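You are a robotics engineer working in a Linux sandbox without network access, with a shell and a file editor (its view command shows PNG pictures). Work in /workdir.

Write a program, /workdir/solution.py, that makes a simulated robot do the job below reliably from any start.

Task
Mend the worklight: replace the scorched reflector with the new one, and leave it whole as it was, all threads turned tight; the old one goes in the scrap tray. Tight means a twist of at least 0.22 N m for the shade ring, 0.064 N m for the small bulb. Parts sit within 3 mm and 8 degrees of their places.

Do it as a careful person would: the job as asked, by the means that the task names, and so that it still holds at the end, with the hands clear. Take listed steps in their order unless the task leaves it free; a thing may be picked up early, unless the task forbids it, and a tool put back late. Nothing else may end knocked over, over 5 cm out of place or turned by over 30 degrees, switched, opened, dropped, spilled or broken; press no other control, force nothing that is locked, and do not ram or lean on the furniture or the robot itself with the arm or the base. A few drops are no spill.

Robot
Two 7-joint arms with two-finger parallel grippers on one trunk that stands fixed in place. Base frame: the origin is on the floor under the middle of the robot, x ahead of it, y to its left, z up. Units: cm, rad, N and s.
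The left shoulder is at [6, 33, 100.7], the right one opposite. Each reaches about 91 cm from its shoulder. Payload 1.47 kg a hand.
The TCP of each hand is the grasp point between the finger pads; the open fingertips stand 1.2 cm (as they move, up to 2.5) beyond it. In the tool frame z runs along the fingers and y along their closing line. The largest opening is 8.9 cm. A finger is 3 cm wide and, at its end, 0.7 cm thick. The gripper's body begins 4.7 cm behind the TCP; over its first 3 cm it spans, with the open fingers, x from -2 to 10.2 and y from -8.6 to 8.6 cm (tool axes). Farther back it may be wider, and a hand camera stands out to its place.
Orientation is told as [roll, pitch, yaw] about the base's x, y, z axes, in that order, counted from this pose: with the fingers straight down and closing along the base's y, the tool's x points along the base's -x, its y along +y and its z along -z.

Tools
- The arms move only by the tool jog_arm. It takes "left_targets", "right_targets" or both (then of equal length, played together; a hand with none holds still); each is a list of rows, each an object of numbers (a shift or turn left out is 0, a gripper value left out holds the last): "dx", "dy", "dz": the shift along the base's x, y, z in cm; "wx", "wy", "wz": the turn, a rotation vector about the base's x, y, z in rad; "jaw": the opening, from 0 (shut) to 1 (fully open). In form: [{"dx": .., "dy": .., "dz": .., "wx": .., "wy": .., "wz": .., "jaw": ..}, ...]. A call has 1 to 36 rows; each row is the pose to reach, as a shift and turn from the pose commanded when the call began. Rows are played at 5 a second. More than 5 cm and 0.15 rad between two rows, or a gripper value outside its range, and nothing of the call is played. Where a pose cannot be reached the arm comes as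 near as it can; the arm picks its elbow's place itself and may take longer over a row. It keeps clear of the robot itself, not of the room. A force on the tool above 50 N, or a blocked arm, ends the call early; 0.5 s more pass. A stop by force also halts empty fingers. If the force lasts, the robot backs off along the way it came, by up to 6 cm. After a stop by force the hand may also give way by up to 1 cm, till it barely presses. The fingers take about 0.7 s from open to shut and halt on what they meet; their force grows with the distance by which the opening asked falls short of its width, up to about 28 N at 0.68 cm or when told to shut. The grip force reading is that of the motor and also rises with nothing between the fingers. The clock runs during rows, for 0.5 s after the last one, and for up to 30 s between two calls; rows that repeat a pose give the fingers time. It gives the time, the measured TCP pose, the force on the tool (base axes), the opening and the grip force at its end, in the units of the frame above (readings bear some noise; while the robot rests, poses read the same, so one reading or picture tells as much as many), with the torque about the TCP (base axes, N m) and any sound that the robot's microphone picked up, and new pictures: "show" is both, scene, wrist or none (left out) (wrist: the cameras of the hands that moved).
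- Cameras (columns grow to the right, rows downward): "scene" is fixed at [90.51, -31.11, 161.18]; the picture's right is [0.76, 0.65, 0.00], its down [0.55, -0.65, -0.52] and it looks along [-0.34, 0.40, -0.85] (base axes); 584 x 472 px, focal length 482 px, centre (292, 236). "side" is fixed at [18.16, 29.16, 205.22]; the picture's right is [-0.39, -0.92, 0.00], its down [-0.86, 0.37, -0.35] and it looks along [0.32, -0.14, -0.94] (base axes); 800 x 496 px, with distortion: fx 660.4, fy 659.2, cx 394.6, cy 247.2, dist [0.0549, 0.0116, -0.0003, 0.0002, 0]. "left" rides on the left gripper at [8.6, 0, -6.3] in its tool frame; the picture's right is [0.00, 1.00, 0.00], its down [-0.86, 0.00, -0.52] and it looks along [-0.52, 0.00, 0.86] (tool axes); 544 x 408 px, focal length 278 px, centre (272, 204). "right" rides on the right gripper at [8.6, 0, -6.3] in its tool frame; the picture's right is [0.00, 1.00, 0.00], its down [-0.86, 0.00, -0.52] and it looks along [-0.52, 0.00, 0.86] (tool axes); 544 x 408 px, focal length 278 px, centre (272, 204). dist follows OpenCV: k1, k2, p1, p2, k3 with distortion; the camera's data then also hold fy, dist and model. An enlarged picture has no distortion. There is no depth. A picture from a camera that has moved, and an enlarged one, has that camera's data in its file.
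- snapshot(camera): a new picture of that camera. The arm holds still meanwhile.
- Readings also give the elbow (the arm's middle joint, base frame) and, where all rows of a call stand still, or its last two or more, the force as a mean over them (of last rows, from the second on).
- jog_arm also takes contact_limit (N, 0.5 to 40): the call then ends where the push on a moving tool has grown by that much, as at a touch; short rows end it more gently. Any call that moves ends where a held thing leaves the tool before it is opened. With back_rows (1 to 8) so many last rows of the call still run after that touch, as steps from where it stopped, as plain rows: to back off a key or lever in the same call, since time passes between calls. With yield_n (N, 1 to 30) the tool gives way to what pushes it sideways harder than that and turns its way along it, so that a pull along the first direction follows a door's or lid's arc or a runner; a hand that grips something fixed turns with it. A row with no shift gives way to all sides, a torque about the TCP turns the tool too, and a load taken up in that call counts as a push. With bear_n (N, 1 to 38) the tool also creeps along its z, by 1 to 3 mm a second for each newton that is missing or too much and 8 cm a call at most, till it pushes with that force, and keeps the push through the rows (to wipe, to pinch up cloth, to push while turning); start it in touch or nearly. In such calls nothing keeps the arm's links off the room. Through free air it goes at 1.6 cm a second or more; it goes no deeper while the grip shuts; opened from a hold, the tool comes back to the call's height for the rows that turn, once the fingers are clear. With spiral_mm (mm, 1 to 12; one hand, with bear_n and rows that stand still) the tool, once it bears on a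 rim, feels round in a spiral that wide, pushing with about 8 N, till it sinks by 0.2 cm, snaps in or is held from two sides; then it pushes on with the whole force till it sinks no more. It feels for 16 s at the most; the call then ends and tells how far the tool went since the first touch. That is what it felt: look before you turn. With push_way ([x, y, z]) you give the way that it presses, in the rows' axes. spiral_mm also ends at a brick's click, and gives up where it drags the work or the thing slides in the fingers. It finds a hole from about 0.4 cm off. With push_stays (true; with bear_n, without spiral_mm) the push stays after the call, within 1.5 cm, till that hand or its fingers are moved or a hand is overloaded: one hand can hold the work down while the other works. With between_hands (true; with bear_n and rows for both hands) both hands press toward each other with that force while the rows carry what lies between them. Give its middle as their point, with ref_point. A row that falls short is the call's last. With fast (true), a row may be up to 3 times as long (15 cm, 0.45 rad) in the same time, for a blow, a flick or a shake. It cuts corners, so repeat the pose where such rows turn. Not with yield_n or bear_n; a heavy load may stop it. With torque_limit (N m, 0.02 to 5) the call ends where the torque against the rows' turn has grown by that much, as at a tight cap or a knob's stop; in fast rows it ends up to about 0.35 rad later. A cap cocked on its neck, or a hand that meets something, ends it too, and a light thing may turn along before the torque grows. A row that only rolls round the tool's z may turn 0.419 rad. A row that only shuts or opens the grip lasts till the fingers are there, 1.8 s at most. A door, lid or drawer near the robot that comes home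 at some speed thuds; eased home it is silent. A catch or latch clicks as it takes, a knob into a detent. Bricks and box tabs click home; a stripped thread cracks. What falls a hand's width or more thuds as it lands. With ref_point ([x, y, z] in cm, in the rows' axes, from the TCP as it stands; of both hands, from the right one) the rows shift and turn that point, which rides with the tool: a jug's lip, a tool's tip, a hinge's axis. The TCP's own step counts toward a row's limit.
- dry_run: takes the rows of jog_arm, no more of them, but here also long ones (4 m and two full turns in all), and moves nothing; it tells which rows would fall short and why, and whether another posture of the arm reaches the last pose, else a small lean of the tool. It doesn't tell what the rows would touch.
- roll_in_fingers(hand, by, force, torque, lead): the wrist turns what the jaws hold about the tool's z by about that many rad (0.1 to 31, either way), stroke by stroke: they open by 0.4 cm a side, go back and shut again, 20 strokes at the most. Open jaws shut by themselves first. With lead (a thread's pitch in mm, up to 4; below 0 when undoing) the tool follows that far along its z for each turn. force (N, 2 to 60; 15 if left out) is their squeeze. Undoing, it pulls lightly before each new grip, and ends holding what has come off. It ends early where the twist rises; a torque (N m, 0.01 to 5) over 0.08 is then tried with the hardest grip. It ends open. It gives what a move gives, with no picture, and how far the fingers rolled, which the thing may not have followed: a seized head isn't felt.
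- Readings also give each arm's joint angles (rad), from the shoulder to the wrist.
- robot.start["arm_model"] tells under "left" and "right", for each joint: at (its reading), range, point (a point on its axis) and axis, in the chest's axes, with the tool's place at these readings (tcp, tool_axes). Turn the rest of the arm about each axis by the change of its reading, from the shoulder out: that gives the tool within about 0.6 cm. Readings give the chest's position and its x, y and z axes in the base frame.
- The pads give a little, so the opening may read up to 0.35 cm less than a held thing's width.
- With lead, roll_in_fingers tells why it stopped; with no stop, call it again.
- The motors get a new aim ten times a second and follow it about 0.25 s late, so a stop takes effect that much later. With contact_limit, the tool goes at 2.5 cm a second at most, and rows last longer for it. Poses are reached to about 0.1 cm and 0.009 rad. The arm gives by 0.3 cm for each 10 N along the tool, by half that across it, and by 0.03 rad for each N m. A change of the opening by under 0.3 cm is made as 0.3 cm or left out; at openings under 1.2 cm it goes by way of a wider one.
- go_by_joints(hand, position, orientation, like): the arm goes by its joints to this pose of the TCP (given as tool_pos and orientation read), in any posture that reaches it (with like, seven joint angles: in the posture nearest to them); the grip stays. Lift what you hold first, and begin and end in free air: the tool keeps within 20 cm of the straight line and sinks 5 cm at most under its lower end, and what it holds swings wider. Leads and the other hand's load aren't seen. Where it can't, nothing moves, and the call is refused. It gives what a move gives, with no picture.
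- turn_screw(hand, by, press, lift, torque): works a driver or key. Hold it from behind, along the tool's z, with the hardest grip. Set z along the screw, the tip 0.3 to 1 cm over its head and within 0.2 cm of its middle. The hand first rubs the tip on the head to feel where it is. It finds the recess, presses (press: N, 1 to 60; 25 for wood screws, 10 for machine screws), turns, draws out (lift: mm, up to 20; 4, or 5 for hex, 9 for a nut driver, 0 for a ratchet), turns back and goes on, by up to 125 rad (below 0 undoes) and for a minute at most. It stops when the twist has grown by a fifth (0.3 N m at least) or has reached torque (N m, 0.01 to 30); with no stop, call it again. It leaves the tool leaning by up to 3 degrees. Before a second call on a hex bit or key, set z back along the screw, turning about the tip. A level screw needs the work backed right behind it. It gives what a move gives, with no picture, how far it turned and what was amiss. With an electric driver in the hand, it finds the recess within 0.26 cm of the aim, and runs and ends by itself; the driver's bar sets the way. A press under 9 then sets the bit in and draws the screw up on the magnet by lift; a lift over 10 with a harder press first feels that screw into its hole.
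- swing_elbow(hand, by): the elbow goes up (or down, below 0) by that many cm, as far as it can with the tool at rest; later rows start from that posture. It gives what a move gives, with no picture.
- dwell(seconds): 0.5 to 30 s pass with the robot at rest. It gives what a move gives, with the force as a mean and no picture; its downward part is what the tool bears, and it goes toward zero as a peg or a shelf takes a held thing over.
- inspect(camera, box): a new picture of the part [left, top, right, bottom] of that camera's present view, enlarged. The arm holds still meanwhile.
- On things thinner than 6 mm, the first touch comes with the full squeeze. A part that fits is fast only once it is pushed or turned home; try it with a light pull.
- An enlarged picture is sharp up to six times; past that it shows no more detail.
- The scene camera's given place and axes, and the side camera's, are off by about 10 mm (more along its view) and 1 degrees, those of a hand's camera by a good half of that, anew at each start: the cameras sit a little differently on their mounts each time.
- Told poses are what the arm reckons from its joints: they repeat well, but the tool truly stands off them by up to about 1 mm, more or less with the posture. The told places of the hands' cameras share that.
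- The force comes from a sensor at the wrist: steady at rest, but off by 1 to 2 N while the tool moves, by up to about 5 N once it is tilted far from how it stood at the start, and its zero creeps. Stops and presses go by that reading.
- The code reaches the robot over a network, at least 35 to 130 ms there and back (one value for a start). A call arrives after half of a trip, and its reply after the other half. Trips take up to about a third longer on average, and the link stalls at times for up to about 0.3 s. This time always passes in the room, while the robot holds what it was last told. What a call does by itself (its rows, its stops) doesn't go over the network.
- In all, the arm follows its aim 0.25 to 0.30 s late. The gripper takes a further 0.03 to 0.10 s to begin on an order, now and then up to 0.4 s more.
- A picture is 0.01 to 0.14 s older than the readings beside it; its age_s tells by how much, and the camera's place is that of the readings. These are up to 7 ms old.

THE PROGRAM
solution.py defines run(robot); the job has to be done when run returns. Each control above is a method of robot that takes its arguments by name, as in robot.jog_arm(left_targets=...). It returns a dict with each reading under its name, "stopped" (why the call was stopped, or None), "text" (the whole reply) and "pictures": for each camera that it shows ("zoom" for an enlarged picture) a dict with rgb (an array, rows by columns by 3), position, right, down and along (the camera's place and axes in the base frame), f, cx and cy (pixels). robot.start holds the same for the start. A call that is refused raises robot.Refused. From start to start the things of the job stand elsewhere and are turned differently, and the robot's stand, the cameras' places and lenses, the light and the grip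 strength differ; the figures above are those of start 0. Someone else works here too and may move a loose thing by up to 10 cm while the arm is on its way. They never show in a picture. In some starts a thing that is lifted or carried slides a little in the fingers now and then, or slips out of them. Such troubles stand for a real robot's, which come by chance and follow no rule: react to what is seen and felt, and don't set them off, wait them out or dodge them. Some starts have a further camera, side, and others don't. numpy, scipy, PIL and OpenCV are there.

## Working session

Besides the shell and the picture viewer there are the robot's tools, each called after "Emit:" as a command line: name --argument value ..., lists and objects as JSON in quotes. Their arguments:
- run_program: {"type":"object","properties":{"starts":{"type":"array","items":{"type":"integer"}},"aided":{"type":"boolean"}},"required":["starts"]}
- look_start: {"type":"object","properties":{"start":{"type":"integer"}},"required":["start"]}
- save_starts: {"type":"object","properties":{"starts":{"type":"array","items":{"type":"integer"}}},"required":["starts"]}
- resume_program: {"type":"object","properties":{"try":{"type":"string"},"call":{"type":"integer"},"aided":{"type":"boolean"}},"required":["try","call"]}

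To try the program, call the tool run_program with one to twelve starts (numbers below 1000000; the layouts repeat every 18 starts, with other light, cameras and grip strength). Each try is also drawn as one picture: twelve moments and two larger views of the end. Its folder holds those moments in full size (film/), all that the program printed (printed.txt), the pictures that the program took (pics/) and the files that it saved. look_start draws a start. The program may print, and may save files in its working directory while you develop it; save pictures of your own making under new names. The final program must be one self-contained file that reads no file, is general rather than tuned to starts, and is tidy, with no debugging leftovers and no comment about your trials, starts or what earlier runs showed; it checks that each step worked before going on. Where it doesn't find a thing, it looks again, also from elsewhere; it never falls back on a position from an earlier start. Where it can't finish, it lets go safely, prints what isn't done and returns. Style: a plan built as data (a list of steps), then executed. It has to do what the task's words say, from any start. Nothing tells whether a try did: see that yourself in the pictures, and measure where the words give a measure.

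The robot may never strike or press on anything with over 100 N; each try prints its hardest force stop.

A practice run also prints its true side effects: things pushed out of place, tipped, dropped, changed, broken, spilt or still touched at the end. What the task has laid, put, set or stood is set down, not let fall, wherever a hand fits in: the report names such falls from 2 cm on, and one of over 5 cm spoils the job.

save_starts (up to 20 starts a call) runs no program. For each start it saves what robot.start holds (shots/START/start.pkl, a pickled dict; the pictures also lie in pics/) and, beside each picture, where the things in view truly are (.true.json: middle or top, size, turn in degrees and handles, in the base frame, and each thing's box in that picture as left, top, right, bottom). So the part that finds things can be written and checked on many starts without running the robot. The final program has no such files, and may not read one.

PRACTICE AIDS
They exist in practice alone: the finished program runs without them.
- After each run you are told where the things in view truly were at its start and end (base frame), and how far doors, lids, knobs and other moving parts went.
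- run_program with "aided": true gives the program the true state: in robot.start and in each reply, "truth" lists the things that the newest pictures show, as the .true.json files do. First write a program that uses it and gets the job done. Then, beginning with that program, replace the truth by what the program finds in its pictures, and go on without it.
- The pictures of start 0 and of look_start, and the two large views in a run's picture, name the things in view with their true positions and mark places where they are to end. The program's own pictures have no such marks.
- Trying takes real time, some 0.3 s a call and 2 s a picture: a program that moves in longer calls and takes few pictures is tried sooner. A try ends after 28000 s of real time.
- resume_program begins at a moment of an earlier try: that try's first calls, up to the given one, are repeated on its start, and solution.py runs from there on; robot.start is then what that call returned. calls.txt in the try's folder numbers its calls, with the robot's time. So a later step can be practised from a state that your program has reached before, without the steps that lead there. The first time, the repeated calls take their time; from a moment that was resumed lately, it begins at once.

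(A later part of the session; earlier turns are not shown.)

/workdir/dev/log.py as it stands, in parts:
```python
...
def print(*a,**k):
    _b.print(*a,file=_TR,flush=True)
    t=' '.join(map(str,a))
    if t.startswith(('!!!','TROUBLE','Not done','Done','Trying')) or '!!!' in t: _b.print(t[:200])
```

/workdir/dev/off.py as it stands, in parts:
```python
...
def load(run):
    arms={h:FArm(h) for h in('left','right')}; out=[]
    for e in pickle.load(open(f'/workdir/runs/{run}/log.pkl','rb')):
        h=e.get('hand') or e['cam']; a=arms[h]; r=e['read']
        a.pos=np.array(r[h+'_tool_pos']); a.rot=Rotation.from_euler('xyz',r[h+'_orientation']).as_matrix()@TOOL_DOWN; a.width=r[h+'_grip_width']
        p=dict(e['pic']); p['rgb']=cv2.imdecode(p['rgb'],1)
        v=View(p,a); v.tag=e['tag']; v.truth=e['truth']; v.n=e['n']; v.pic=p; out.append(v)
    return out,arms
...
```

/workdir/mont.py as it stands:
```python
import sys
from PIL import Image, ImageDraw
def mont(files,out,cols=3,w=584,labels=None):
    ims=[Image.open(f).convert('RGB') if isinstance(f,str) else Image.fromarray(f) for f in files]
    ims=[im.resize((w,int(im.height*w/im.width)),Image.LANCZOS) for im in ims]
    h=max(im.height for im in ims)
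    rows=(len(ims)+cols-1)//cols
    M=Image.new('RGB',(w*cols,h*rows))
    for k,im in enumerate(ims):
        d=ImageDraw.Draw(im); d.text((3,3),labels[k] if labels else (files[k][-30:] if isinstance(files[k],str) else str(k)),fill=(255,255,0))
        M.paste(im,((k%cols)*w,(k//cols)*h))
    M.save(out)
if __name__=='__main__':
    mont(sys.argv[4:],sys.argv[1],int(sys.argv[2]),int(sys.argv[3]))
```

```bash
cd /workdir && cat src/f_bench.py dev/sk1.py
```

```text
# ---------------------------------------------------------------- the bench

CELL = 0.5
GRID = np.stack(np.meshgrid(np.arange(25, 100, CELL), np.arange(-75, 75, CELL), indexing="ij"), -1)


def grid_at(z):
    return np.dstack([GRID, np.full(GRID.shape[:2], z)])


def cells_of(points):
    index = np.rint((points[..., :2] - GRID[0, 0]) / CELL).astype(int)
    return tuple(np.moveaxis(np.clip(index, 0, np.array(GRID.shape[:2]) - 1), -1, 0))


def distances_from(point):
    return np.linalg.norm(GRID - point[:2], axis=-1)


def plan_view(view, z):
    """The picture as it falls on a level plane: its colours there, and where it shows any."""
    points = grid_at(z)
    return sample(cv2.GaussianBlur(view.rgb, (0, 0), 1.0), view.project(points)) + 4, view.shows(points)


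def is_green(colours):
    return (colours[..., 1] - colours[..., 0]) > 0.04 * colours.sum(-1)


def is_red(colours):
    return colours @ (1, -2, 1) > 0.2 * colours.sum(-1)


def is_table(colours):
    return (colours[..., 0] > 1.12 * colours[..., 1]) & ~is_red(colours)


def table_height(views):
    """The height at which neighbouring views of one hand agree best."""
    def detail(view, z):
        colours, seen = plan_view(view, z)
        tones = np.log(colours.mean(-1))
        return np.tanh(20 * (cv2.GaussianBlur(tones, (0, 0), 1) - cv2.GaussianBlur(tones, (0, 0), 3))), seen

    def agreement(z):
        total = 0.0
        for pair in zip(views[::2], views[1::2]):
            (a, seen_a), (b, seen_b) = (detail(view, z) for view in pair)
            a, b = a[seen_a & seen_b], b[seen_a & seen_b]
            total += a @ b / np.sqrt((a @ a) * (b @ b) + 1e-6)
        return total

    return float(max(np.arange(60, 88, 1.0), key=agreement))


def find_green_base(views, table, shade):
    """Where the lamp's green base stands, roughly, or None. A shade of the given radius hides part of it."""
    plans = [plan_view(view, table + 1.2) for view in views]
    green = np.any([is_green(colours) & seen for colours, seen in plans], 0)
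    if not green.any():
        return None
    places = grid_at(table)[ndimage.distance_transform_edt(~green) * CELL < STAND.radius]
    cells = places[:, None] + level_shifts(STAND.radius - 0.5, 0.75)
    scores = np.zeros(len(places))
    for view, (colours, seen) in zip(views, plans):
        growth = (view.eye[2] - table - 1.2) / (view.eye[2] - table - 10.5)
        middles = view.eye + growth * (places - view.eye)
        in_sight = np.linalg.norm((cells - middles[:, None])[..., :2], axis=-1) > growth * shade
        scores += ((np.where(is_green(colours), 1.0, -0.7) * seen)[cells_of(cells)] * in_sight).mean(1)
    return places[scores.argmax()] if scores.max() > 0.1 else None


@dataclass
class Tray:
    foot: np.ndarray
    yaw: float

    def corners(self, height=0.0):
        signs = np.array([(1, 1, 0), (-1, 1, 0), (-1, -1, 0), (1, -1, 0)])
        return self.foot + height * UP + (signs * TRAY_SIZE / 2) @ turn(self.yaw * UP).T

    def covers(self, margin):
        local = (grid_at(0) - self.foot) @ turn(self.yaw * UP)
        return (np.abs(local[..., :2]) < TRAY_SIZE[:2] / 2 + margin).all(-1)


def find_tray(views, table, blockers=()):
    """The red tray, or None."""
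    votes = np.zeros(GRID.shape[:2], np.float32)
    for view in views:
        colours, seen = plan_view(view, table + 2.5)
        seen &= ~shadow(view, blockers, table + 2.5)
        steepness = (view.eye[2] - table) / np.linalg.norm(grid_at(table) - view.eye, axis=-1)
        votes += np.where(is_red(colours), 1.0, -1.0) * seen * steepness ** 6
    votes = np.tanh(4 * votes)
    best = (-np.inf, None)
    offsets = np.dstack([*np.mgrid[-36:37, -36:37] * CELL, np.zeros((73, 73))])
    for yaw in np.arange(-np.pi / 4, np.pi / 4, 0.06):
        beyond = (np.abs(offsets @ turn(yaw * UP))[..., :2] - TRAY_SIZE[:2] / 2).max(-1)
        pattern = np.where(beyond < 0.3, 1.0, -1.0 * (beyond < 2.5)) / np.sum(beyond < 2.5)
        scores = cv2.filter2D(votes, -1, pattern, borderType=cv2.BORDER_CONSTANT)
        if scores.max() > best[0]:
            best = (scores.max(), Tray(at_height(GRID.reshape(-1, 2)[scores.argmax()], table), yaw))
    return best[1] if best[0] > 0.5 else None


def shadow(view, things, z, margin=0.8):
    """The cells of a level plane that these things hide from the view."""
    hidden = np.zeros(GRID.shape[:2], bool)
    for thing in things:
        for r, height in thing.shape.section:
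            point = thing.at(height)
            growth = (view.eye[2] - z) / max(view.eye[2] - point[2], 1.0)
            hidden |= distances_from(view.eye + growth * (point - view.eye)) < growth * r + margin
    return hidden


class Bench:
    """The table top: its height, where it is bare, and where other people's things are."""

    def __init__(self, views, height, things, tray):
        self.height = height
        nearest = np.full(GRID.shape[:2], np.inf)
        self.bare = np.zeros(GRID.shape[:2], bool)
        self.tone = np.zeros(GRID.shape[:2])
        for view in views:
            colours, seen = plan_view(view, height)
            distance = np.where(seen & ~shadow(view, things, height), distances_from(view.eye), np.inf)
            better = distance < nearest
            self.bare[better], nearest[better] = is_table(colours)[better], distance[better]
            self.tone[better] = colours.mean(-1)[better]
        self.bare |= tray.covers(2.5)
        for thing in things:
            self.bare |= distances_from(thing.foot) < thing.shape.radius + 1.5
        self.bare |= ~ndimage.binary_opening(~self.bare, np.ones((2, 2)))
        solid = ndimage.binary_erosion(self.bare, np.ones((5, 1)))
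        front = int(np.median(solid.argmax(0)[solid.any(0)]))
        self.bare[:front] = False
        self.clutter = ~self.bare
        self.clutter[:front + 8] = False
        for thing in things:
            self.clutter &= distances_from(thing.foot) > thing.shape.radius + np.where(nearest < np.inf, 2.5, 7)

    def resting_places(self, things, tray):
        """Bare places where a small part can stand, and how patchy or dark the table is there."""
        vacant = (self.tops(things, tray, 0.0) <= self.height) & ~tray.covers(0.0)
        room = np.minimum(ndimage.distance_transform_edt(self.bare) * CELL - 2.0,
                          ndimage.distance_transform_edt(vacant) * CELL - 1.0)
        tones = ndimage.gaussian_filter(np.log(self.tone + 10), 1.0)
        patchy = ndimage.maximum_filter(ndimage.morphological_gradient(tones, 3), 15)
        flaws = 25 * patchy + 0.3 * np.maximum(60 - self.tone, 0) + 3 * np.maximum(6.5 - room, 0)
        good = room > 3.5
        good[1::2] = good[:, 1::2] = False
        return grid_at(self.height)[good], flaws[good]

    def tops(self, things, tray, margin):
        """How high the things stand above each cell, with a margin round them."""
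        near_clutter = ndimage.distance_transform_edt(~self.clutter) * CELL < margin
        tray_walls = tray.covers(margin + 0.7) & ~tray.covers(-1.3)
        tops = self.height + np.maximum(25.0 * near_clutter, TRAY_SIZE[2] * tray_walls)
        for thing in things:
            for r, z in thing.shape.section:
                point = thing.at(z)
                top = point[2] + r * np.hypot(*thing.axis[:2])
                tops = np.maximum(tops, top * (distances_from(point) < r + margin))
        return tops


def hand_underside(opening):
    """Points on the lower side of the hand, in its own axes."""
    half = opening / 2
    slabs = [(fingertip(opening), 1.5, -1.5, half + 0.9), (0.0, 1.5, -1.5, half + 1.8), (-2.0, 1.5, -1.5, half + 3.5),
             (-4.4, 2.5, -2.0, 8.6), (-4.4, 10.2, 2.5, 4.6), (-7.7, 5.0, -5.0, 5.0)]
    return np.array([(x, y, z) for z, front, back, wide in slabs
                     for x in np.linspace(back, front, 5) for y in np.linspace(-wide, wide, 9)])


def hand_fits(tops, table, pos, rot, opening):
    points = pos + hand_underside(opening) @ rot.T
    below = tops[cells_of(points)]
    return bool(np.all((below <= table) | (points[:, 2] > below + 0.8)))


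NAMES={}
class Job:
    def __init__(self, robot):
        self.spy=robot; self.link = Link(robot)
        self.arms = [Arm(self.link, hand) for hand in ("left", "right")]
        self.stand = Thing("worklight", STAND)
        lip = dict(seat=8.4, entry=8.4, grip=3.9, width=0.45, opening=2.2)
        self.old = Part("scorched reflector", REFLECTOR, **lip)
        self.new = Part("new reflector", REFLECTOR, **lip, place="table")
        self.ring = Part("shade ring", RING, seat=8.6, entry=9.3, grip=2.45, width=5.7, opening=6.8, thread=Thread(2.5, 20, 0.13, 0.42))
        self.bulb = Part("small bulb", BULB, seat=8.6, entry=10.1, grip=5.4, width=4.35, opening=6.2, thread=Thread(3.6, 15, 0.05, 0.18))
        self.guard = Part("wire guard", GUARD, seat=9.7, entry=9.9, grip=4.6, width=5.3, opening=7.0)
        self.parts=[self.old,self.new,self.ring,self.bulb,self.guard]
        self.table=72.
    def tr(self,t):
        d=self.spy.T[t.name]; return np.array(d['centre'])-UP*t.shape.height/2
    def show(self):
        print('      T:',' | '.join(f"{t.name[:7]} {self.tr(t)} y{self.spy.T[t.name]['yaw']:.0f} t{self.spy.T[t.name]['tilt']}" for t in [self.stand]+self.parts))
    def things(self,*but): return [t for t in [self.stand]+[p for p in self.parts if p.place!='hand'] if not any(t is b for b in but)]
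    def pics(self,arm,tag,t):
        self.spy.tag=tag+':'+t.name; v=arm.look()
        for p in [self.stand]+self.parts:
            if p.place!='hand' if p is not self.stand else True:
                if level_gap(p.foot,self.tr(p))>1 and p.foot.any(): print('!!! MOVED',p.name,p.foot,self.tr(p))
                p.foot=self.tr(p)
        f=self.tr(t); r=t.shape.radius+.6
        lo=8.6 if t is self.stand else 0
        arm.look_closer(v,np.array([f+r_*heading(a)+z*UP for a in np.arange(0,6.3,.5) for r_,z in (((3.2,lo),(3.2,10.6 if self.bulb.place!='lamp' else 16)) if t is self.stand else ((r,0),(r,t.shape.height)))]))
        self.show()
    def rest(self,a): a.travel(np.array([36,40*a.side,106.]),tool_rotation(a.side*np.pi),self.table+26)
    def use(self,arm):
        for a in self.arms:
            if a is not arm and level_gap(a.pos,[36,40*a.side])>3: self.rest(a)
    def survey(self):
        V=[]
        for a in self.arms: a.travel(np.array([40,30*a.side,106.]),tool_rotation(a.side*np.pi),102,jaw=8.9)
        for a in self.arms:
            for y in (13,39):
                self.spy.tag='survey'
                a.travel(np.array([51,y*a.side,114.]),tool_rotation(np.pi,.54,0),102); V.append(a.look())
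        for t in [self.stand]+self.parts: t.foot=self.tr(t)
        self.tray=find_tray(V,72,self.things()); print('tray',self.tray)
        self.bench=Bench(V,72,self.things(),self.tray)
        self.arms.sort(key=lambda a:level_gap(a.shoulder,self.stand.foot))
        for a in self.arms[::-1]:
            self.use(a); top=self.guard.at(7.3)
            for roll in (1.0,5.2,3.1)if 0 else (1.0,3.1,5.2):
                for lean in np.arange(0,.9,.1):
                    rot=tool_rotation(a.yaw_at(top,roll),lean,a.outward(top)); pos=top-4.6*rot[:,2]
                    if a.spare_reach(pos,rot)>.4: break
                a.travel(pos,rot,93); self.pics(a,'cal',self.old)
        a.move(top+4*UP,tool_rotation(a.yaw_at(top,np.pi)),jaw=0); a.feel([0,0,-2.5],2,.1); print('TOUCH',a.pos); a.nudge([0,0,2.5])
    def holds(self,part):
        if part.shape is not REFLECTOR:
            yield from (Hold(arm,part.grip*UP,-UP) for arm in self.arms); return
        for lean in (0,.15,.3,.45):
            for arm in self.arms:
                for side in(1,-1):
                    rot=turn([0,lean,0]); dip=2.35*np.cos(lean)+1.5*np.sin(lean)-2.35
                    yield Hold(arm,rot.T@np.array([0,side*6.65,part.grip+dip]),rot.T@-UP)
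    def best_yaw(self,hold,part,foot,rise,prefer=None):
        arm=hold.arm; tops=self.bench.tops(self.things(part,*([self.stand]+[p for p in self.parts if p.place=='lamp'] if level_gap(foot,self.stand.foot)<1 else [])),None or self.tray,1.0)
        return self.yaw_for(hold,part,foot,rise,tops,prefer)
    def yaw_for(self,hold,part,foot,rise,tops,prefer=None):
        arm=hold.arm
        yaws=[arm.yaw_at(foot,np.pi+s*k*.2) for k in range(13) for s in(1,-1)]
        for yaw in ([prefer] if prefer is not None else [])+yaws:
            pos,rot=hold.pose(foot,yaw)
            if min(arm.spare_reach(pos+d*UP,rot) for d in(0,rise))>.4 and hand_fits(tops,self.table,pos,rot,part.opening): return yaw
    def safe(self,part=None):
        top=max(t.at(t.shape.height)[2] for t in self.things())
        return top+1.3+max(2.4,part.grip if part else 0)
    def take(self,part,goal=None):
        for _ in range(4):
            for hold in self.holds(part):
                yaw=self.best_yaw(hold,part,part.foot,4.5,part.yaw if part.place!='lamp' else None)
                if yaw is not None and (goal is None or self.best_yaw(hold,part,goal,4.) is not None): break
            else: raise Trouble('no grasp')
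            arm=hold.arm; self.use(arm); was=part.foot.copy()
            pos,rot=hold.pose(part.foot,yaw); print('TAKE',part.name,arm.hand,hold.foot,round(arm.roll_of(pos,rot),2))
            arm.travel(at_height(pos,part.foot[2]+max(part.shape.height,3)+4.3+(part.shape is REFLECTOR)),rot,self.safe(),jaw=part.opening,within=.15)
            self.pics(arm,'hover',part)
            if level_gap(was,part.foot)<.5: break
        pos,rot=hold.pose(part.foot,yaw)
        arm.move(at_height(pos,arm.pos[2]),rot,within=.08)
        r=arm.sweep(pos,rot,1.,contact_limit=4)
        if r['stopped']: raise Trouble('touched')
        arm.move(pos,rot,within=.08)
        arm.jog([arm.row([0]*6,j) for j in (part.width+.6,part.width+.3,part.width,0,0,0)])
        self.pics(arm,'grip',part)
        if abs(arm.width-part.width)>.35: raise Trouble('width')
        if part.place=='lamp' and part.thread:
            for _ in range(3):
                r=self.link.call('roll_in_fingers',hand=arm.hand,by=-30,force=part.thread.squeeze,lead=-part.thread.pitch)
                if r['stopped']: break
            if 'come off' not in (r['stopped'] or ''): raise Trouble('not off')
            self.pics(arm,'off',part)
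        elif part.place=='lamp' and part is self.guard:
            z0=arm.pos[2]
            for _ in range(10):
                r=arm.nudge([0,0,.12],hold=2)
                if arm.pos[2]>z0+.3 and arm.force[2]>-2: break
            else: raise Trouble('no pop')
        up=(self.safe(part) if part.place=='lamp' else arm.pos[2]+3)
        part.place='hand'; part.hold=hold
        if part.foot[2]>78: up=max(self.safe(part),arm.pos[2]+2)
        arm.move(at_height(arm.pos,up),step=.8)
        self.regrip(part,'held')
    def regrip(self,part,tag):
        h=part.hold; arm=h.arm; self.pics(arm,tag,part)
        f=(self.tr(part)-arm.pos)@arm.rot; print('HOLD',f,'was',h.foot,'tilt',self.spy.T[part.name]['tilt'], '!!! SLID' if np.linalg.norm(f-h.foot)>.35 else '')
        if np.linalg.norm(f-h.foot)>3: raise Trouble('lost')
        h.foot=f
    def spot(self,part):
        P,flaws=self.bench.resting_places(self.things(),self.tray); tops=self.bench.tops(self.things(),self.tray,1.2)
        cost=flaws+.5*np.linalg.norm(P-self.stand.foot,axis=1)
        for k in np.argsort(cost):
            if level_gap(P[k],part.hold.arm.shoulder)>71.5: continue
            yaw=self.yaw_for(part.hold,part,P[k],9,tops)
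            if yaw is not None: return P[k],yaw
        raise Trouble('no spot')
    def put(self,part,foot,yaw,rest_z,rise=3.):
        h=part.hold; arm=h.arm; pos,rot=h.pose(foot,yaw); print('PUT',part.name,foot,round(arm.roll_of(pos,rot),2))
        arm.travel(pos+rise*UP,rot,self.safe(part),within=.15)
        self.regrip(part,'above'); pos,rot=h.pose(foot,yaw)
        arm.move(pos+rise*UP,rot,within=.08)
        r=arm.sweep(pos+.5*UP,rot,.4,contact_limit=3)
        if r['stopped'] or not arm.feel([0,0,-1.6],2,.1): raise Trouble('put')
        print('DOWN',arm.pos-pos); self.pics(arm,'down',part)
    def let_go(self,part,place):
        arm=part.hold.arm
        arm.jog([arm.row([0]*6,j) for j in (part.width+.2,part.width+.6,part.opening,part.opening)])
        part.place=place; part.hold=None
        arm.move(arm.drawn_in(at_height(arm.pos,self.tr(part)[2]+max(part.shape.height,3)+4.3),arm.rot),step=1.5); part.foot=self.tr(part); self.pics(arm,'left',part)
    def park(self,part):
        foot,yaw=self.spot(part); part.yaw=yaw; self.put(part,foot,yaw,0); self.let_go(part,'table')
    def scrap(self,part):
        foot=self.tray.foot+.4*UP; self.put(part,foot,self.best_yaw(part.hold,part,foot,4.),0,4.); self.let_go(part,'tray')
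    def mount(self,part):
        h=part.hold; arm=h.arm; foot=self.stand.foot+part.entry*UP
        rise=self.safe(part)-part.grip-foot[2]
        yaw=self.best_yaw(h,part,foot,min(rise,4)); pos,rot=h.pose(foot,yaw)
        aside=-5*rot[:,0] if part.shape is not REFLECTOR else -3*rot[:,0]+12*np.sign(h.foot[1])*rot[:,1]
        arm.travel(arm.drawn_in(pos+rise*UP+aside,rot),rot,self.safe(part)); self.pics(arm,'lamp',self.stand)
        self.put(part,self.stand.foot+part.entry*UP,yaw,0,rise)
        if part.thread:
            t=part.thread
            for _ in range(3):
                r=self.link.call('roll_in_fingers',hand=arm.hand,by=30,force=t.squeeze,lead=t.pitch,torque=t.snug)
                if r['stopped']: break
            self.pics(arm,'snug',part)
            pos,rot=Hold(arm,part.grip*UP,-UP).pose(self.stand.foot+part.seat*UP,arm.yaw_at(self.stand.foot,np.pi))
            arm.move(arm.pos,jaw=part.opening); arm.move(pos,rot,within=.08)
            arm.jog([arm.row([0]*6,j) for j in (part.width+.6,part.width+.3,part.width,0,0,0)])
            arm.nudge(hold=4,bear_n=10 if part is self.ring else 5)
            for _ in range(12):
                r=arm.nudge(spin=[0,0,-.12],steps=3,hold=2,bear_n=10 if part is self.ring else 5)
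                if abs(arm.read('wrist_torque')[2])>t.tight: break
            arm.nudge(spin=[0,0,.04],hold=4,bear_n=1)
        self.let_go(part,'lamp')
        if part is self.guard:
            top=self.stand.foot+17*UP
            arm.move(top+4*UP,jaw=0); arm.feel([0,0,-2.5],2,.1); arm.nudge(hold=12,bear_n=24); arm.nudge(hold=6,bear_n=1.5); arm.move(top+4.5*UP,jaw=8.9); self.pics(arm,'done',part)
def run(robot):
    spy=Spy(robot); j=Job(spy)
    try:
        j.survey()
        for p in (j.guard,j.bulb,j.ring): j.take(p); j.park(p)
        j.take(j.old,j.tray.foot+.4*UP); j.scrap(j.old)
        j.take(j.new,j.stand.foot+8.4*UP); j.mount(j.new)
        for p in (j.ring,j.bulb,j.guard): j.take(p); j.mount(p)
        j.use(None)
    except Trouble as e:
        spy.tag='trouble'
        for a in j.arms: a.look()
        spy.snapshot(camera='scene'); j.show(); print('TROUBLE',e)
    finally:
        spy.save()
```

```bash
cd /workdir && cat dev/log.py dev/off.py dev/sh.py dev/p.sh dev/e16.py; ls runs
```

```text
# ---- development harness
import pickle as _pk, time as _tm
np.set_printoptions(precision=2,suppress=True)
class Spy:
    def __init__(s,robot):
        s._r=robot; s.start=robot.start; s.Refused=robot.Refused; s.log=[]; s.T={}; s.last=robot.start; s.n=0; s.tag=''; s.verbose=True
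        s._see(robot.start)
    def _see(s,r):
        for t in r.get('truth') or []:
            if 'centre' in t: s.T[t['name']]=t
    def c(s,n): return np.array(s.T[n]['centre'])
    def __getattr__(s,name):
        def f(**kw):
            r=getattr(s._r,name)(**kw); s.n+=1; s._see(r)
            if 'left_tool_pos' in r: s.last=r
            h=kw.get('hand') or kw.get('camera') or ('left' if 'left_targets' in kw else 'right')
            for cam,p in (r.get('pictures') or {}).items():
                q=dict(p); q['rgb']=cv2.imencode('.png',p['rgb'],[cv2.IMWRITE_PNG_COMPRESSION,1])[1]
                if h in('left','right'): s.log.append(dict(n=s.n,tag=s.tag,cam=cam,hand=h,pic=q,read={k:v for k,v in s.last.items() if k.startswith(h+'_')},truth={t['name']:t for t in r.get('truth') or [] if 'centre' in t}))
            if s.verbose and name not in('snapshot','inspect') and h in('left','right'):
                ex=[l[:110] for l in r['text'].split('\n') if not l.startswith(('left_','right_','chest','clock')) and 'joints allow' not in l]
                o={k:v for k,v in kw.items() if not k.endswith('targets') and k!='hand'}
                print(f"   #{s.n} {name[:4]} {h[0]} t{r['clock']:.0f}",r[h+'_tool_pos'],r[h+'_orientation'],'F',r.get(h+'_mean force',r[h+'_wrist_force']),'T',r[h+'_wrist_torque'][2],'w',r[h+'_grip_width'],'j7',r[h+'_joint angles'][6],o or '',ex or '')
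            return r
        return f
    def save(s): _pk.dump(s.log,open('log.pkl','wb'))

import builtins as _b
_TR=open('trace.txt','w')
def print(*a,**k):
    _b.print(*a,file=_TR,flush=True)
    t=' '.join(map(str,a))
    if t.startswith(('!!!','TROUBLE','Not done','Done','Trying')) or '!!!' in t: _b.print(t[:200])
"""offline helpers: load the source parts and logged pictures"""
import pickle,glob,sys,os
sys.path.insert(0,'/workdir')
from mont import mont
for _f in sorted(glob.glob('/workdir/src/*.py')): exec(compile(open(_f).read(),_f,'exec'))
np.set_printoptions(precision=3,suppress=True,linewidth=160)
class FArm:
    def __init__(s,h): s.hand=h; s.mount=np.zeros(6); s.side=1 if h=='left' else -1
def load(run):
    arms={h:FArm(h) for h in('left','right')}; out=[]
    for e in pickle.load(open(f'/workdir/runs/{run}/log.pkl','rb')):
        h=e.get('hand') or e['cam']; a=arms[h]; r=e['read']
        a.pos=np.array(r[h+'_tool_pos']); a.rot=Rotation.from_euler('xyz',r[h+'_orientation']).as_matrix()@TOOL_DOWN; a.width=r[h+'_grip_width']
        p=dict(e['pic']); p['rgb']=cv2.imdecode(p['rgb'],1)
        v=View(p,a); v.tag=e['tag']; v.truth=e['truth']; v.n=e['n']; v.pic=p; out.append(v)
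    return out,arms
def u8(a): return np.clip(a,0,255).astype(np.uint8)
def draw(v,things,blockers=(),crop=None,mag=2):
    im=cv2.resize(u8(v.rgb),None,fx=mag,fy=mag,interpolation=cv2.INTER_CUBIC); allp=[]
    for t in things:
        P,N,C=t.outline(v,[o for o in (*things,*blockers) if o is not t]); ok=v.shows(P)
        px=v.project(P); allp.append(px)
        for p,o in zip(px,ok): cv2.circle(im,tuple(np.rint(((p+.5)*mag-.5)*8).astype(int)),8,(0,255,0) if o else (255,0,255),-1,cv2.LINE_AA,3)
    if crop:
        a=np.concatenate(allp); c=(a.min(0)+a.max(0))/2*mag; h=(a.max(0)-a.min(0)).max()/2*mag*crop
        M=np.array([[1,0,h-c[0]],[0,1,h-c[1]]]); im=cv2.warpAffine(im,M,(int(2*h),int(2*h)))
    return im
def truths(V):
    T={}
    for v in V: T.update(v.truth)
    return T
def calib(views,arm,things,blockers=(),verbose=False):
    home=[t.foot.copy() for t in things]; seen=[]
    for v in views:
        for t,h in zip(things,home): t.foot=h.copy()
        best=(-9,None)
        for dz in(-1.6,-.8,0,.8,1.6):
            sh=level_shifts(2.5,.25)+dz*UP; sc=search(v,things,sh,.16,blockers)
            if sc.max()>best[0]: best=(sc.max(),sh[sc.argmax()])
        shifter(things,np.eye(3))(best[1])
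        sup=fit_edges(sightings_of([v],things,blockers),shifter(things,np.eye(3)),[.5]*3,[.4,.25,.15])
        seen.append(things[0].foot-home[0])
        if verbose: print('   ',round(best[0],2),seen[-1],np.array(sup))
    A=np.vstack([np.hstack([np.eye(3)[:,:2],-v.tool_rot]) for v in views]); x=np.linalg.lstsq(A,np.concatenate(seen),rcond=None)[0]
    for t,h in zip(things,home): t.foot=h+[x[0],x[1],0]
    m0=arm.mount+np.r_[x[2:],0,0,0]; mv=shifter(things,np.eye(3)[:2])
    def ap(val):
        mv(val[:2]); arm.mount=m0+val[2:]
    ap(np.zeros(8))
    return fit_edges(sightings_of(views,things,blockers),ap,[.5]*5+[.012]*3,[.3,.2,.12,.1])
exec(open('/workdir/dev/off.py').read())
V,arms=load(sys.argv[1]); sel=sys.argv[2]
if sel=='list': print([(v.n,v.tag) for v in V if v.focal<280])
else:
    ns=[int(x) for x in sel.split(',')]; W=[v for n in ns for v in V if v.n==n]
    mont([u8(v.rgb) for v in W],'/workdir/v/a.png',int(sys.argv[3]),int(sys.argv[4]),[f'{v.n} {v.tag}' for v in W])
#!/bin/bash
# p.sh run from to : compact view of trace.txt
sed -n "${2:-1},${3:-9999}p" runs/$1/trace.txt | grep -v '^\.$' | grep -v '^ *T: ' | sed -e 's/jog_ //; s/, /,/g; s/stopped in row/row/; s/the force on the tool changed.*/TOUCH/; s/^ *//' | cut -c1-${4:-230}
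def run(robot):
    robot.start.setdefault('arm_model',ARM_MODEL)
    spy=Spy(robot); link=Link(spy); a=Arm(link,'left'); spy.verbose=False
    a.look()
    name=min(('new reflector','shade ring','small bulb','wire guard'),key=lambda n:np.linalg.norm(spy.c(n)-a.pos-[0,0,-1]) if n in spy.T and spy.c(n)[2]>84.5 else 99)
    H={'new reflector':3,'shade ring':1.9,'small bulb':7.4,'wire guard':7.3}[name]
    top={'new reflector':82.6,'shade ring':82.6,'small bulb':82.6,'wire guard':82.6}[name]
    off=a.pos-(spy.c(name)-H/2*UP); L=spy.c('worklight'); rot=a.rot
    _b.print(name,off)
    for mode in('plain','yield'):
      for d in [(0,0),(.1,0),(.2,0),(.3,0),(-.1,0),(-.2,0),(-.3,0),(0,.15),(0,.3),(0,-.15),(0,-.3)] if mode=='plain' else [(.2,0),(-.3,0),(0,.3),(0,-.2),(.4,0)]:
        p=at_height(L,top+.5)+off+[*d,0]
        a.move(p,rot,within=.06,step=1)
        if mode=='plain': r=a.nudge([0,0,-3],steps=25,contact_limit=2)
        else:
            r=a.nudge([0,0,-3],steps=25,contact_limit=2); z1=a.pos[2]-off[2]
            r=a.nudge(hold=14,bear_n=4,yield_n=1)
        a.nudge(hold=2)
        _b.print(mode,d,'at',(a.pos-off-L)[:2],'foot',round(a.pos[2]-off[2],2),'F',a.force,'T',a.read('wrist_torque'),a.read('orientation')[:2]*100,(round(z1,2),(r['stopped'] or '')[:50]) if mode!='plain' else '')
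        a.move(at_height(a.pos,p[2]),step=.5)
    a.look(); _b.print(spy.c('worklight'),a.pos-(spy.c(name)-H/2*UP),spy.T[name]['tilt'])
002_start11
003_start11
004_start11
005_start11
006_start11
007_start11
008_start11
009_start11
010_start11
011_start11
012_start11
013_start11
014_start11
015_start11
016_start11
017_start4
017_start5
017_start9
018_start18
018_start19
018_start21
018_start23
018_start27
018_start28
018_start32
018_start35
019_start18
020_start18
021_start18
021_start23
022_start19
022_start20
022_start22
022_start23
022_start24
022_start27
023_start18
024_start18
025_start18
```

```bash
cd /workdir && python dev/sh.py 021_start18 list; cat mont.py; ls runs/021_start18 runs/021_start18/film
```

```text
[(6, 'survey'), (8, 'survey'), (10, 'survey'), (12, 'survey'), (16, 'cal:scorched reflector'), (19, 'cal:scorched reflector'), (22, 'cal:scorched reflector'), (27, 'cal:scorched reflector'), (30, 'cal:scorched reflector'), (33, 'cal:scorched reflector'), (39, 'hover:wire guard'), (46, 'grip:wire guard'), (51, 'held:wire guard'), (55, 'above:wire guard'), (61, 'down:wire guard'), (65, 'left:wire guard'), (69, 'hover:small bulb'), (76, 'grip:small bulb'), (79, 'off:small bulb'), (82, 'held:small bulb'), (86, 'above:small bulb'), (94, 'down:small bulb'), (98, 'left:small bulb'), (102, 'hover:shade ring'), (109, 'grip:shade ring'), (113, 'off:shade ring'), (116, 'held:shade ring'), (120, 'above:shade ring'), (126, 'down:shade ring'), (130, 'left:shade ring'), (134, 'hover:scorched reflector'), (140, 'grip:scorched reflector'), (143, 'held:scorched reflector'), (147, 'above:scorched reflector'), (152, 'down:scorched reflector'), (156, 'left:scorched reflector'), (161, 'hover:new reflector'), (168, 'grip:new reflector'), (171, 'held:new reflector'), (175, 'lamp:worklight'),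 (178, 'above:new reflector'), (183, 'down:new reflector'), (187, 'left:new reflector'), (191, 'hover:shade ring'), (197, 'grip:shade ring'), (200, 'held:shade ring'), (204, 'lamp:worklight'), (207, 'above:shade ring'), (213, 'down:shade ring'), (216, 'snug:shade ring'), (226, 'left:shade ring'), (230, 'hover:small bulb'), (236, 'grip:small bulb'), (239, 'held:small bulb'), (243, 'lamp:worklight'), (246, 'above:small bulb'), (251, 'down:small bulb'), (254, 'snug:small bulb'), (265, 'left:small bulb'), (269, 'hover:wire guard'), (277, 'grip:wire guard'), (280, 'held:wire guard'), (284, 'lamp:worklight'), (287, 'above:wire guard'), (293, 'down:wire guard'), (297, 'left:wire guard'), (304, 'done:wire guard')]
import sys
from PIL import Image, ImageDraw
def mont(files,out,cols=3,w=584,labels=None):
    ims=[Image.open(f).convert('RGB') if isinstance(f,str) else Image.fromarray(f) for f in files]
    ims=[im.resize((w,int(im.height*w/im.width)),Image.LANCZOS) for im in ims]
    h=max(im.height for im in ims)
    rows=(len(ims)+cols-1)//cols
    M=Image.new('RGB',(w*cols,h*rows))
    for k,im in enumerate(ims):
        d=ImageDraw.Draw(im); d.text((3,3),labels[k] if labels else (files[k][-30:] if isinstance(files[k],str) else str(k)),fill=(255,255,0))
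        M.paste(im,((k%cols)*w,(k//cols)*h))
    M.save(out)
if __name__=='__main__':
    mont(sys.argv[4:],sys.argv[1],int(sys.argv[2]),int(sys.argv[3]))
runs/021_start18:
calls.txt
film
film.png
log.pkl
pics
printed.txt
solution.py

runs/021_start18/film:
00_0s.png
01_18s.png
02_40s.png
03_64s.png
04_85s.png
05_101s.png
06_184s.png
07_268s.png
08_317s.png
09_373s.png
10_555s.png
11_621s.png
```

View /workdir/start0/pics/000_scene.png

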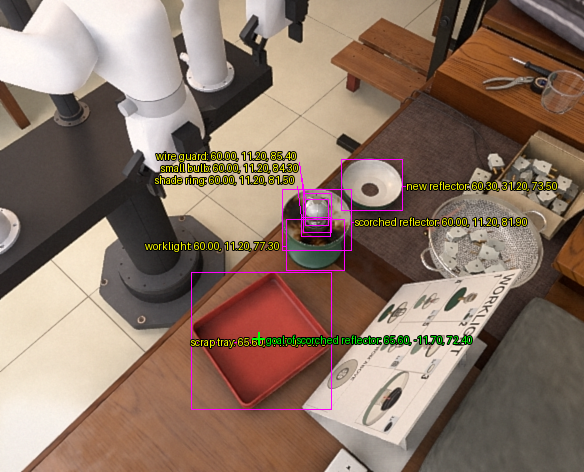

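```bash
cd /workdir && python dev/sh.py 021_start18 39,40,51,52,269,270,280,281,287,288,297,298 4 400
```

```text
(no output)
```

View /workdir/v/a.png

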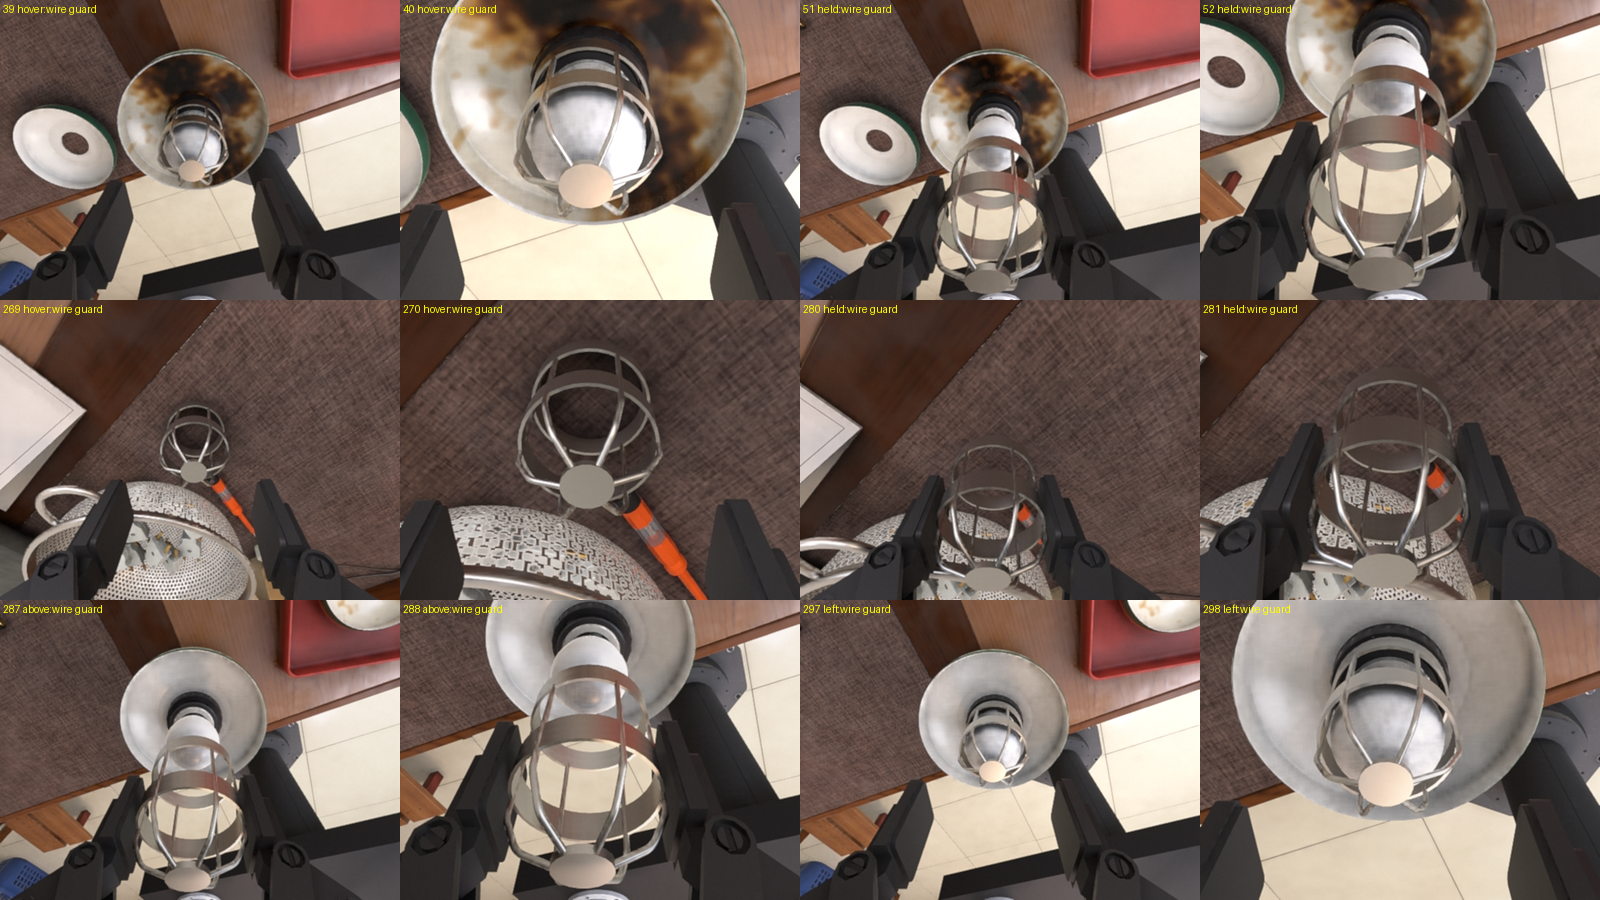

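```bash
cd /workdir && python dev/sh.py 021_start18 70,83,231,240,247,103,117,192,201,208,176,205,244,169,172,179 4 400
```

```text
(no output)
```

View /workdir/v/a.png

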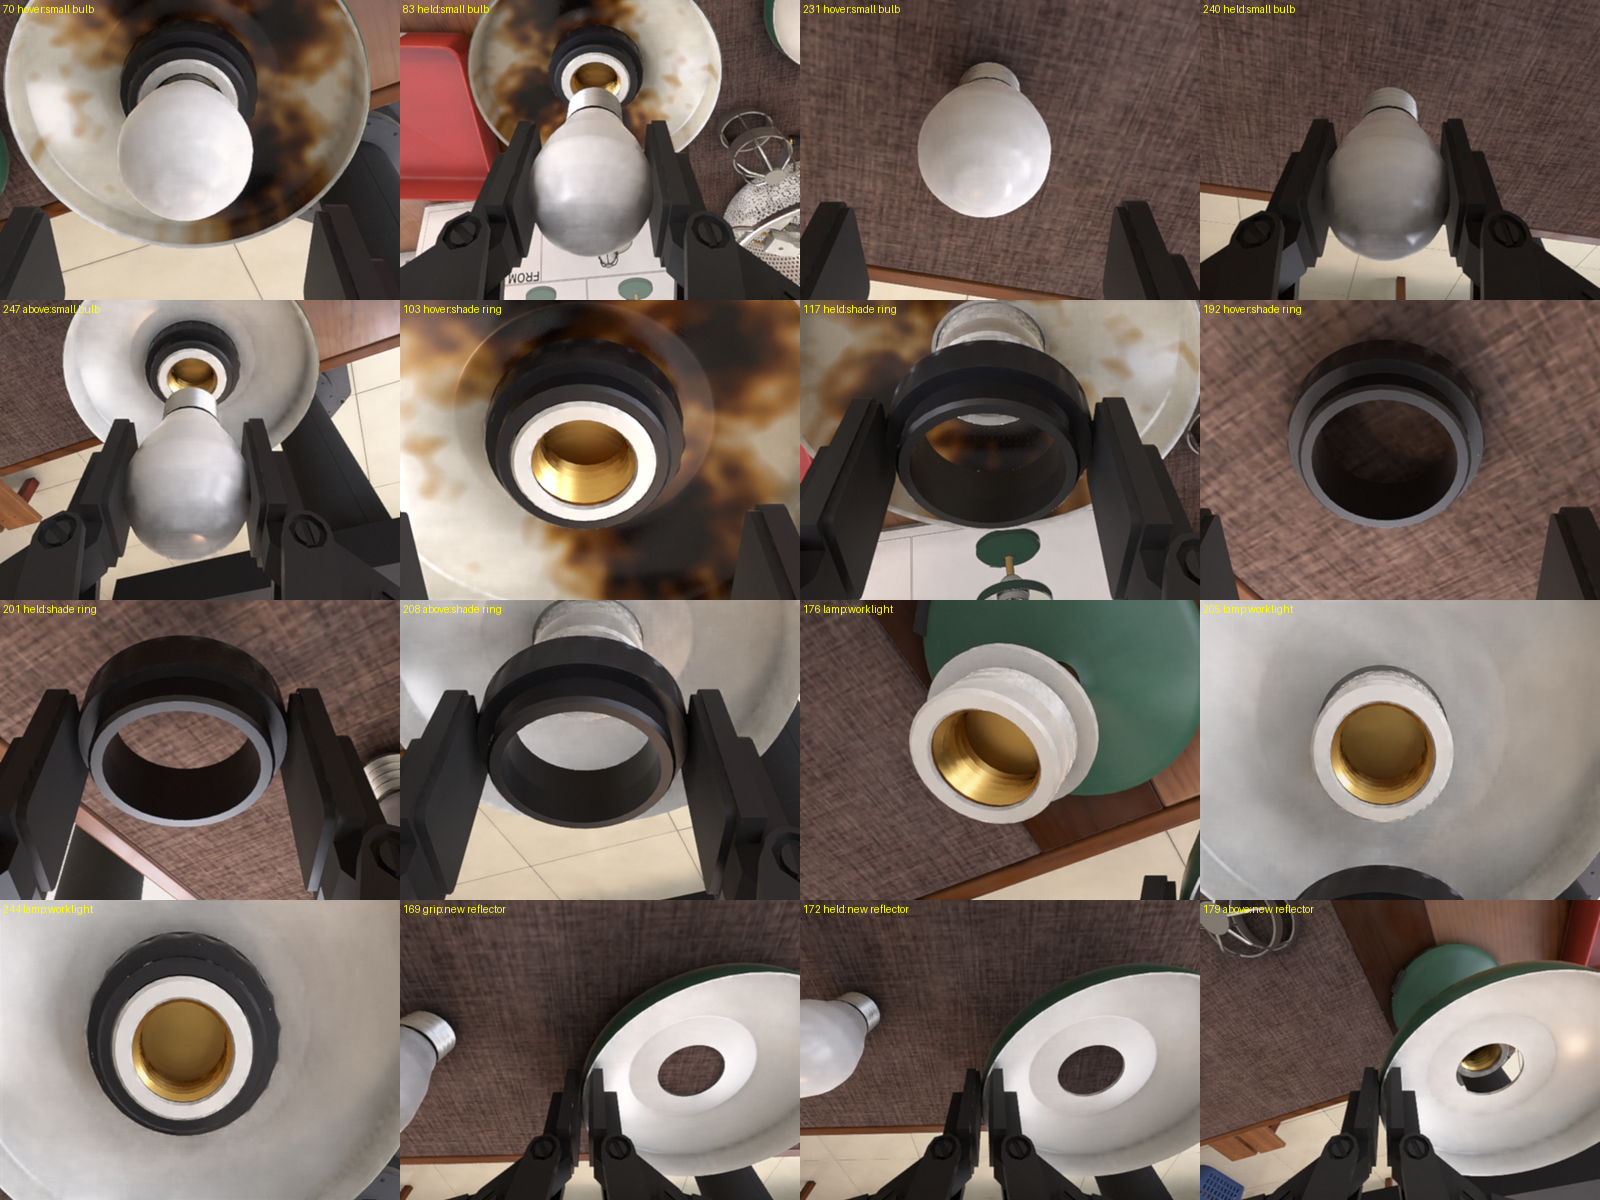

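```bash
cd /workdir && for r in 023 024 025; do cut -c1-170 runs/${r}_start18/printed.txt | head -14; done; python - <<'E'
import pickle,glob
ks=set()
for f in glob.glob('shots/*/start.pkl'):
    s=pickle.load(open(f,'rb'))
    for c,p in s['pictures'].items():
        ks.add((c,tuple(k for k in p if k in('dist','fy','model')),p['rgb'].shape,round(p['f']/10)*10 if c in('left','right') else 0))
for k in sorted(ks): print(k)
print(len(glob.glob('shots/*')))
E
```

```text
new reflector [2.55 6.18 3.95]
plain (0, 0) at [ 0.01 -0.05] foot 80.37 F [-0.32  0.01  0.19] T [ 0.04 -0.04 -0.01] [ 0.4 -0.3] 
plain (0.1, 0) at [ 0.13 -0.03] foot 82.39 F [-0.64 -0.02 -0.53] T [ 0.03 -0.05 -0.02] [ 0.4 -0.3] 
plain (0.2, 0) at [0.22 0.03] foot 82.51 F [-0.27 -0.3  -0.47] T [ 0.1  -0.06  0.  ] [ 0.4 -0.3] 
plain (0.3, 0) at [0.34 0.05] foot 82.52 F [-0.74 -0.12  0.18] T [ 0.05 -0.08 -0.02] [ 0.4 -0.3] 
plain (-0.1, 0) at [-0.12 -0.01] foot 80.34 F [-0.13 -0.19  0.18] T [ 0.01 -0.05  0.  ] [ 1.  -0.7] 
plain (-0.2, 0) at [-0.14  0.  ] foot 80.38 F [-0.26 -0.16  0.49] T [ 0.02 -0.01 -0.01] [ 0.2 -0.1] 
plain (-0.3, 0) at [-0.25 -0.05] foot 80.37 F [ 0.12 -0.09  0.32] T [ 0.03 -0.03  0.01] [ 0.7 -0.7] 
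plain (0, 0.15) at [-0.04  0.16] foot 80.35 F [-0.59 -0.17  0.19] T [ 0.05 -0.09  0.  ] [1. 0.] 
plain (0, 0.3) at [-0.    0.24] foot 82.34 F [-0.16 -1.47  0.48] T [-0.08 -0.01  0.04] [ 0.8 -0.5] 
plain (0, -0.15) at [-0.03 -0.08] foot 80.35 F [-0.02 -0.16  0.39] T [ 0.04 -0.03  0.  ] [0.7 0. ] 
plain (0, -0.3) at [ 0.04 -0.22] foot 82.43 F [-0.04 -0.05 -0.08] T [ 0.09 -0.02 -0.01] [ 0.9 -0.5] 
yield (0.2, 0) at [ 0.14 -0.01] foot 80.57 F [-0.38 -0.45 -0.76] T [ 0.11 -0.05 -0.01] [ 1.4 -1.1] (np.float64(82.51), '')
yield (-0.3, 0) at [-0.19 -0.01] foot 80.25 F [0.07 0.79 3.02] T [-0.06  0.    0.01] [2.3 0.5] (np.float64(80.37), '')
shade ring [0.03 0.04 2.38]
plain (0, 0) at [-0.03  0.04] foot 81.39 F [-1.88 -0.15  0.13] T [0.05 0.02 0.  ] [ 0.4 -0.9] 
plain (0.1, 0) at [ 0.15 -0.01] foot 82.55 F [-0.31  0.01  0.25] T [0.03 0.   0.  ] [ 0.4 -0.7] 
plain (0.2, 0) at [ 0.19 -0.02] foot 82.61 F [-0.38 -0.14  0.12] T [ 0.02 -0.04  0.  ] [ 0.4 -0.7] 
plain (0.3, 0) at [0.38 0.  ] foot 82.64 F [ 0.02 -0.34  0.41] T [0.05 0.   0.  ] [ 0.3 -0.7] 
plain (-0.1, 0) at [-0.07  0.05] foot 81.39 F [-0.22 -0.16  0.56] T [-0.01 -0.03  0.01] [ 0. -1.] 
plain (-0.2, 0) at [-0.15  0.02] foot 82.43 F [-0.48  0.48 -0.24] T [ 0.02 -0.07  0.  ] [ 1.  -0.9] 
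plain (-0.3, 0) at [-0.27  0.02] foot 82.49 F [1.37 0.51 0.92] T [ 0.08 -0.04  0.  ] [-0.3 -0.8] 
plain (0, 0.15) at [-0.1   0.09] foot 81.41 F [-2.16 -0.95  0.92] T [ 0.13 -0.02  0.  ] [ 0.5 -0.9] 
plain (0, 0.3) at [0.04 0.31] foot 82.63 F [-0.7  -0.72  0.56] T [-0.01 -0.03  0.  ] [ 0.5 -1.4] 
plain (0, -0.15) at [ 0.05 -0.15] foot 82.65 F [-0.34 -0.09  0.11] T [ 0.06 -0.01  0.  ] [ 0.2 -0.3] 
plain (0, -0.3) at [ 0.03 -0.36] foot 82.64 F [ 0.11 -0.21  0.31] T [0.07 0.04 0.  ] [ 0.9 -0.9] 
yield (0.2, 0) at [0.23 0.  ] foot 82.63 F [-1.03  0.05  3.41] T [ 0.    0.04 -0.01] [-0.2 -1.2] (np.float64(82.65), '')
yield (-0.3, 0) at [-0.16  0.09] foot 81.41 F [ 0.64 -0.99  4.01] T [ 0.09 -0.03  0.01] [ 0.7 -0.9] (np.float64(82.15), '')
small bulb [0.07 0.01 5.48]
plain (0, 0) at [0.02 0.06] foot 81.52 F [ 0.7   0.77 -0.67] T [0.   0.02 0.  ] [ 0.2 -0.2] 
plain (0.1, 0) at [0.08 0.02] foot 82.16 F [-0.66  0.1   0.29] T [ 0.04 -0.03  0.01] [ 0.  -0.2] 
plain (0.2, 0) at [0.22 0.02] foot 82.28 F [-0.63 -0.39  0.52] T [ 0.06 -0.03  0.01] [ 0.  -0.2] 
plain (0.3, 0) at [ 0.3  -0.06] foot 82.41 F [-0.6   0.07  0.44] T [ 0.02 -0.02  0.  ] [0. 0.] 
plain (-0.1, 0) at [-0.02  0.05] foot 81.53 F [2.63 0.52 0.09] T [-0.1   0.08  0.  ] [0.4 0. ] 
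plain (-0.2, 0) at [-0.01  0.07] foot 81.55 F [ 3.12  0.4  -1.04] T [-0.16  0.07  0.01] [ 0.5 -0.2] 
plain (-0.3, 0) at [-0.23  0.03] foot 81.64 F [ 4.01  0.34 -2.28] T [-0.02  0.03 -0.01] [-0.7 -0.2] 
plain (0, 0.15) at [-0.02  0.14] foot 82.32 F [-0.42 -0.01  0.16] T [0.01 0.01 0.  ] [-0.7 -0.2] 
plain (0, 0.3) at [0.02 0.34] foot 82.33 F [-0.69 -0.32  0.08] T [ 0.05 -0.04  0.  ] [ 0.2 -0.4] 
plain (0, -0.15) at [-0.02 -0.11] foot 82.48 F [-0.49  0.02  0.32] T [ 0.02 -0.03  0.01] [-0.5  0.2] 
plain (0, -0.3) at [-0.02 -0.28] foot 82.57 F [-0.2  -0.23  0.46] T [ 0.02 -0.03  0.01] [-0.5  0.2] 
yield (0.2, 0) at [0.21 0.  ] foot 82.55 F [-1.13  0.06  3.75] T [0.03 0.   0.  ] [-0.5  0.2] (np.float64(82.56), '')
yield (-0.3, 0) at [-0.02  0.14] foot 81.58 F [-1.3   1.79  5.03] T [ 0.15 -0.06  0.01] [1. 0.] (np.float64(82.21), '')
('left', (), (408, 544, 3), 280)
('right', (), (408, 544, 3), 280)
('scene', (), (472, 584, 3), 0)
('side', ('fy', 'dist', 'model'), (496, 800, 3), 0)
18
```

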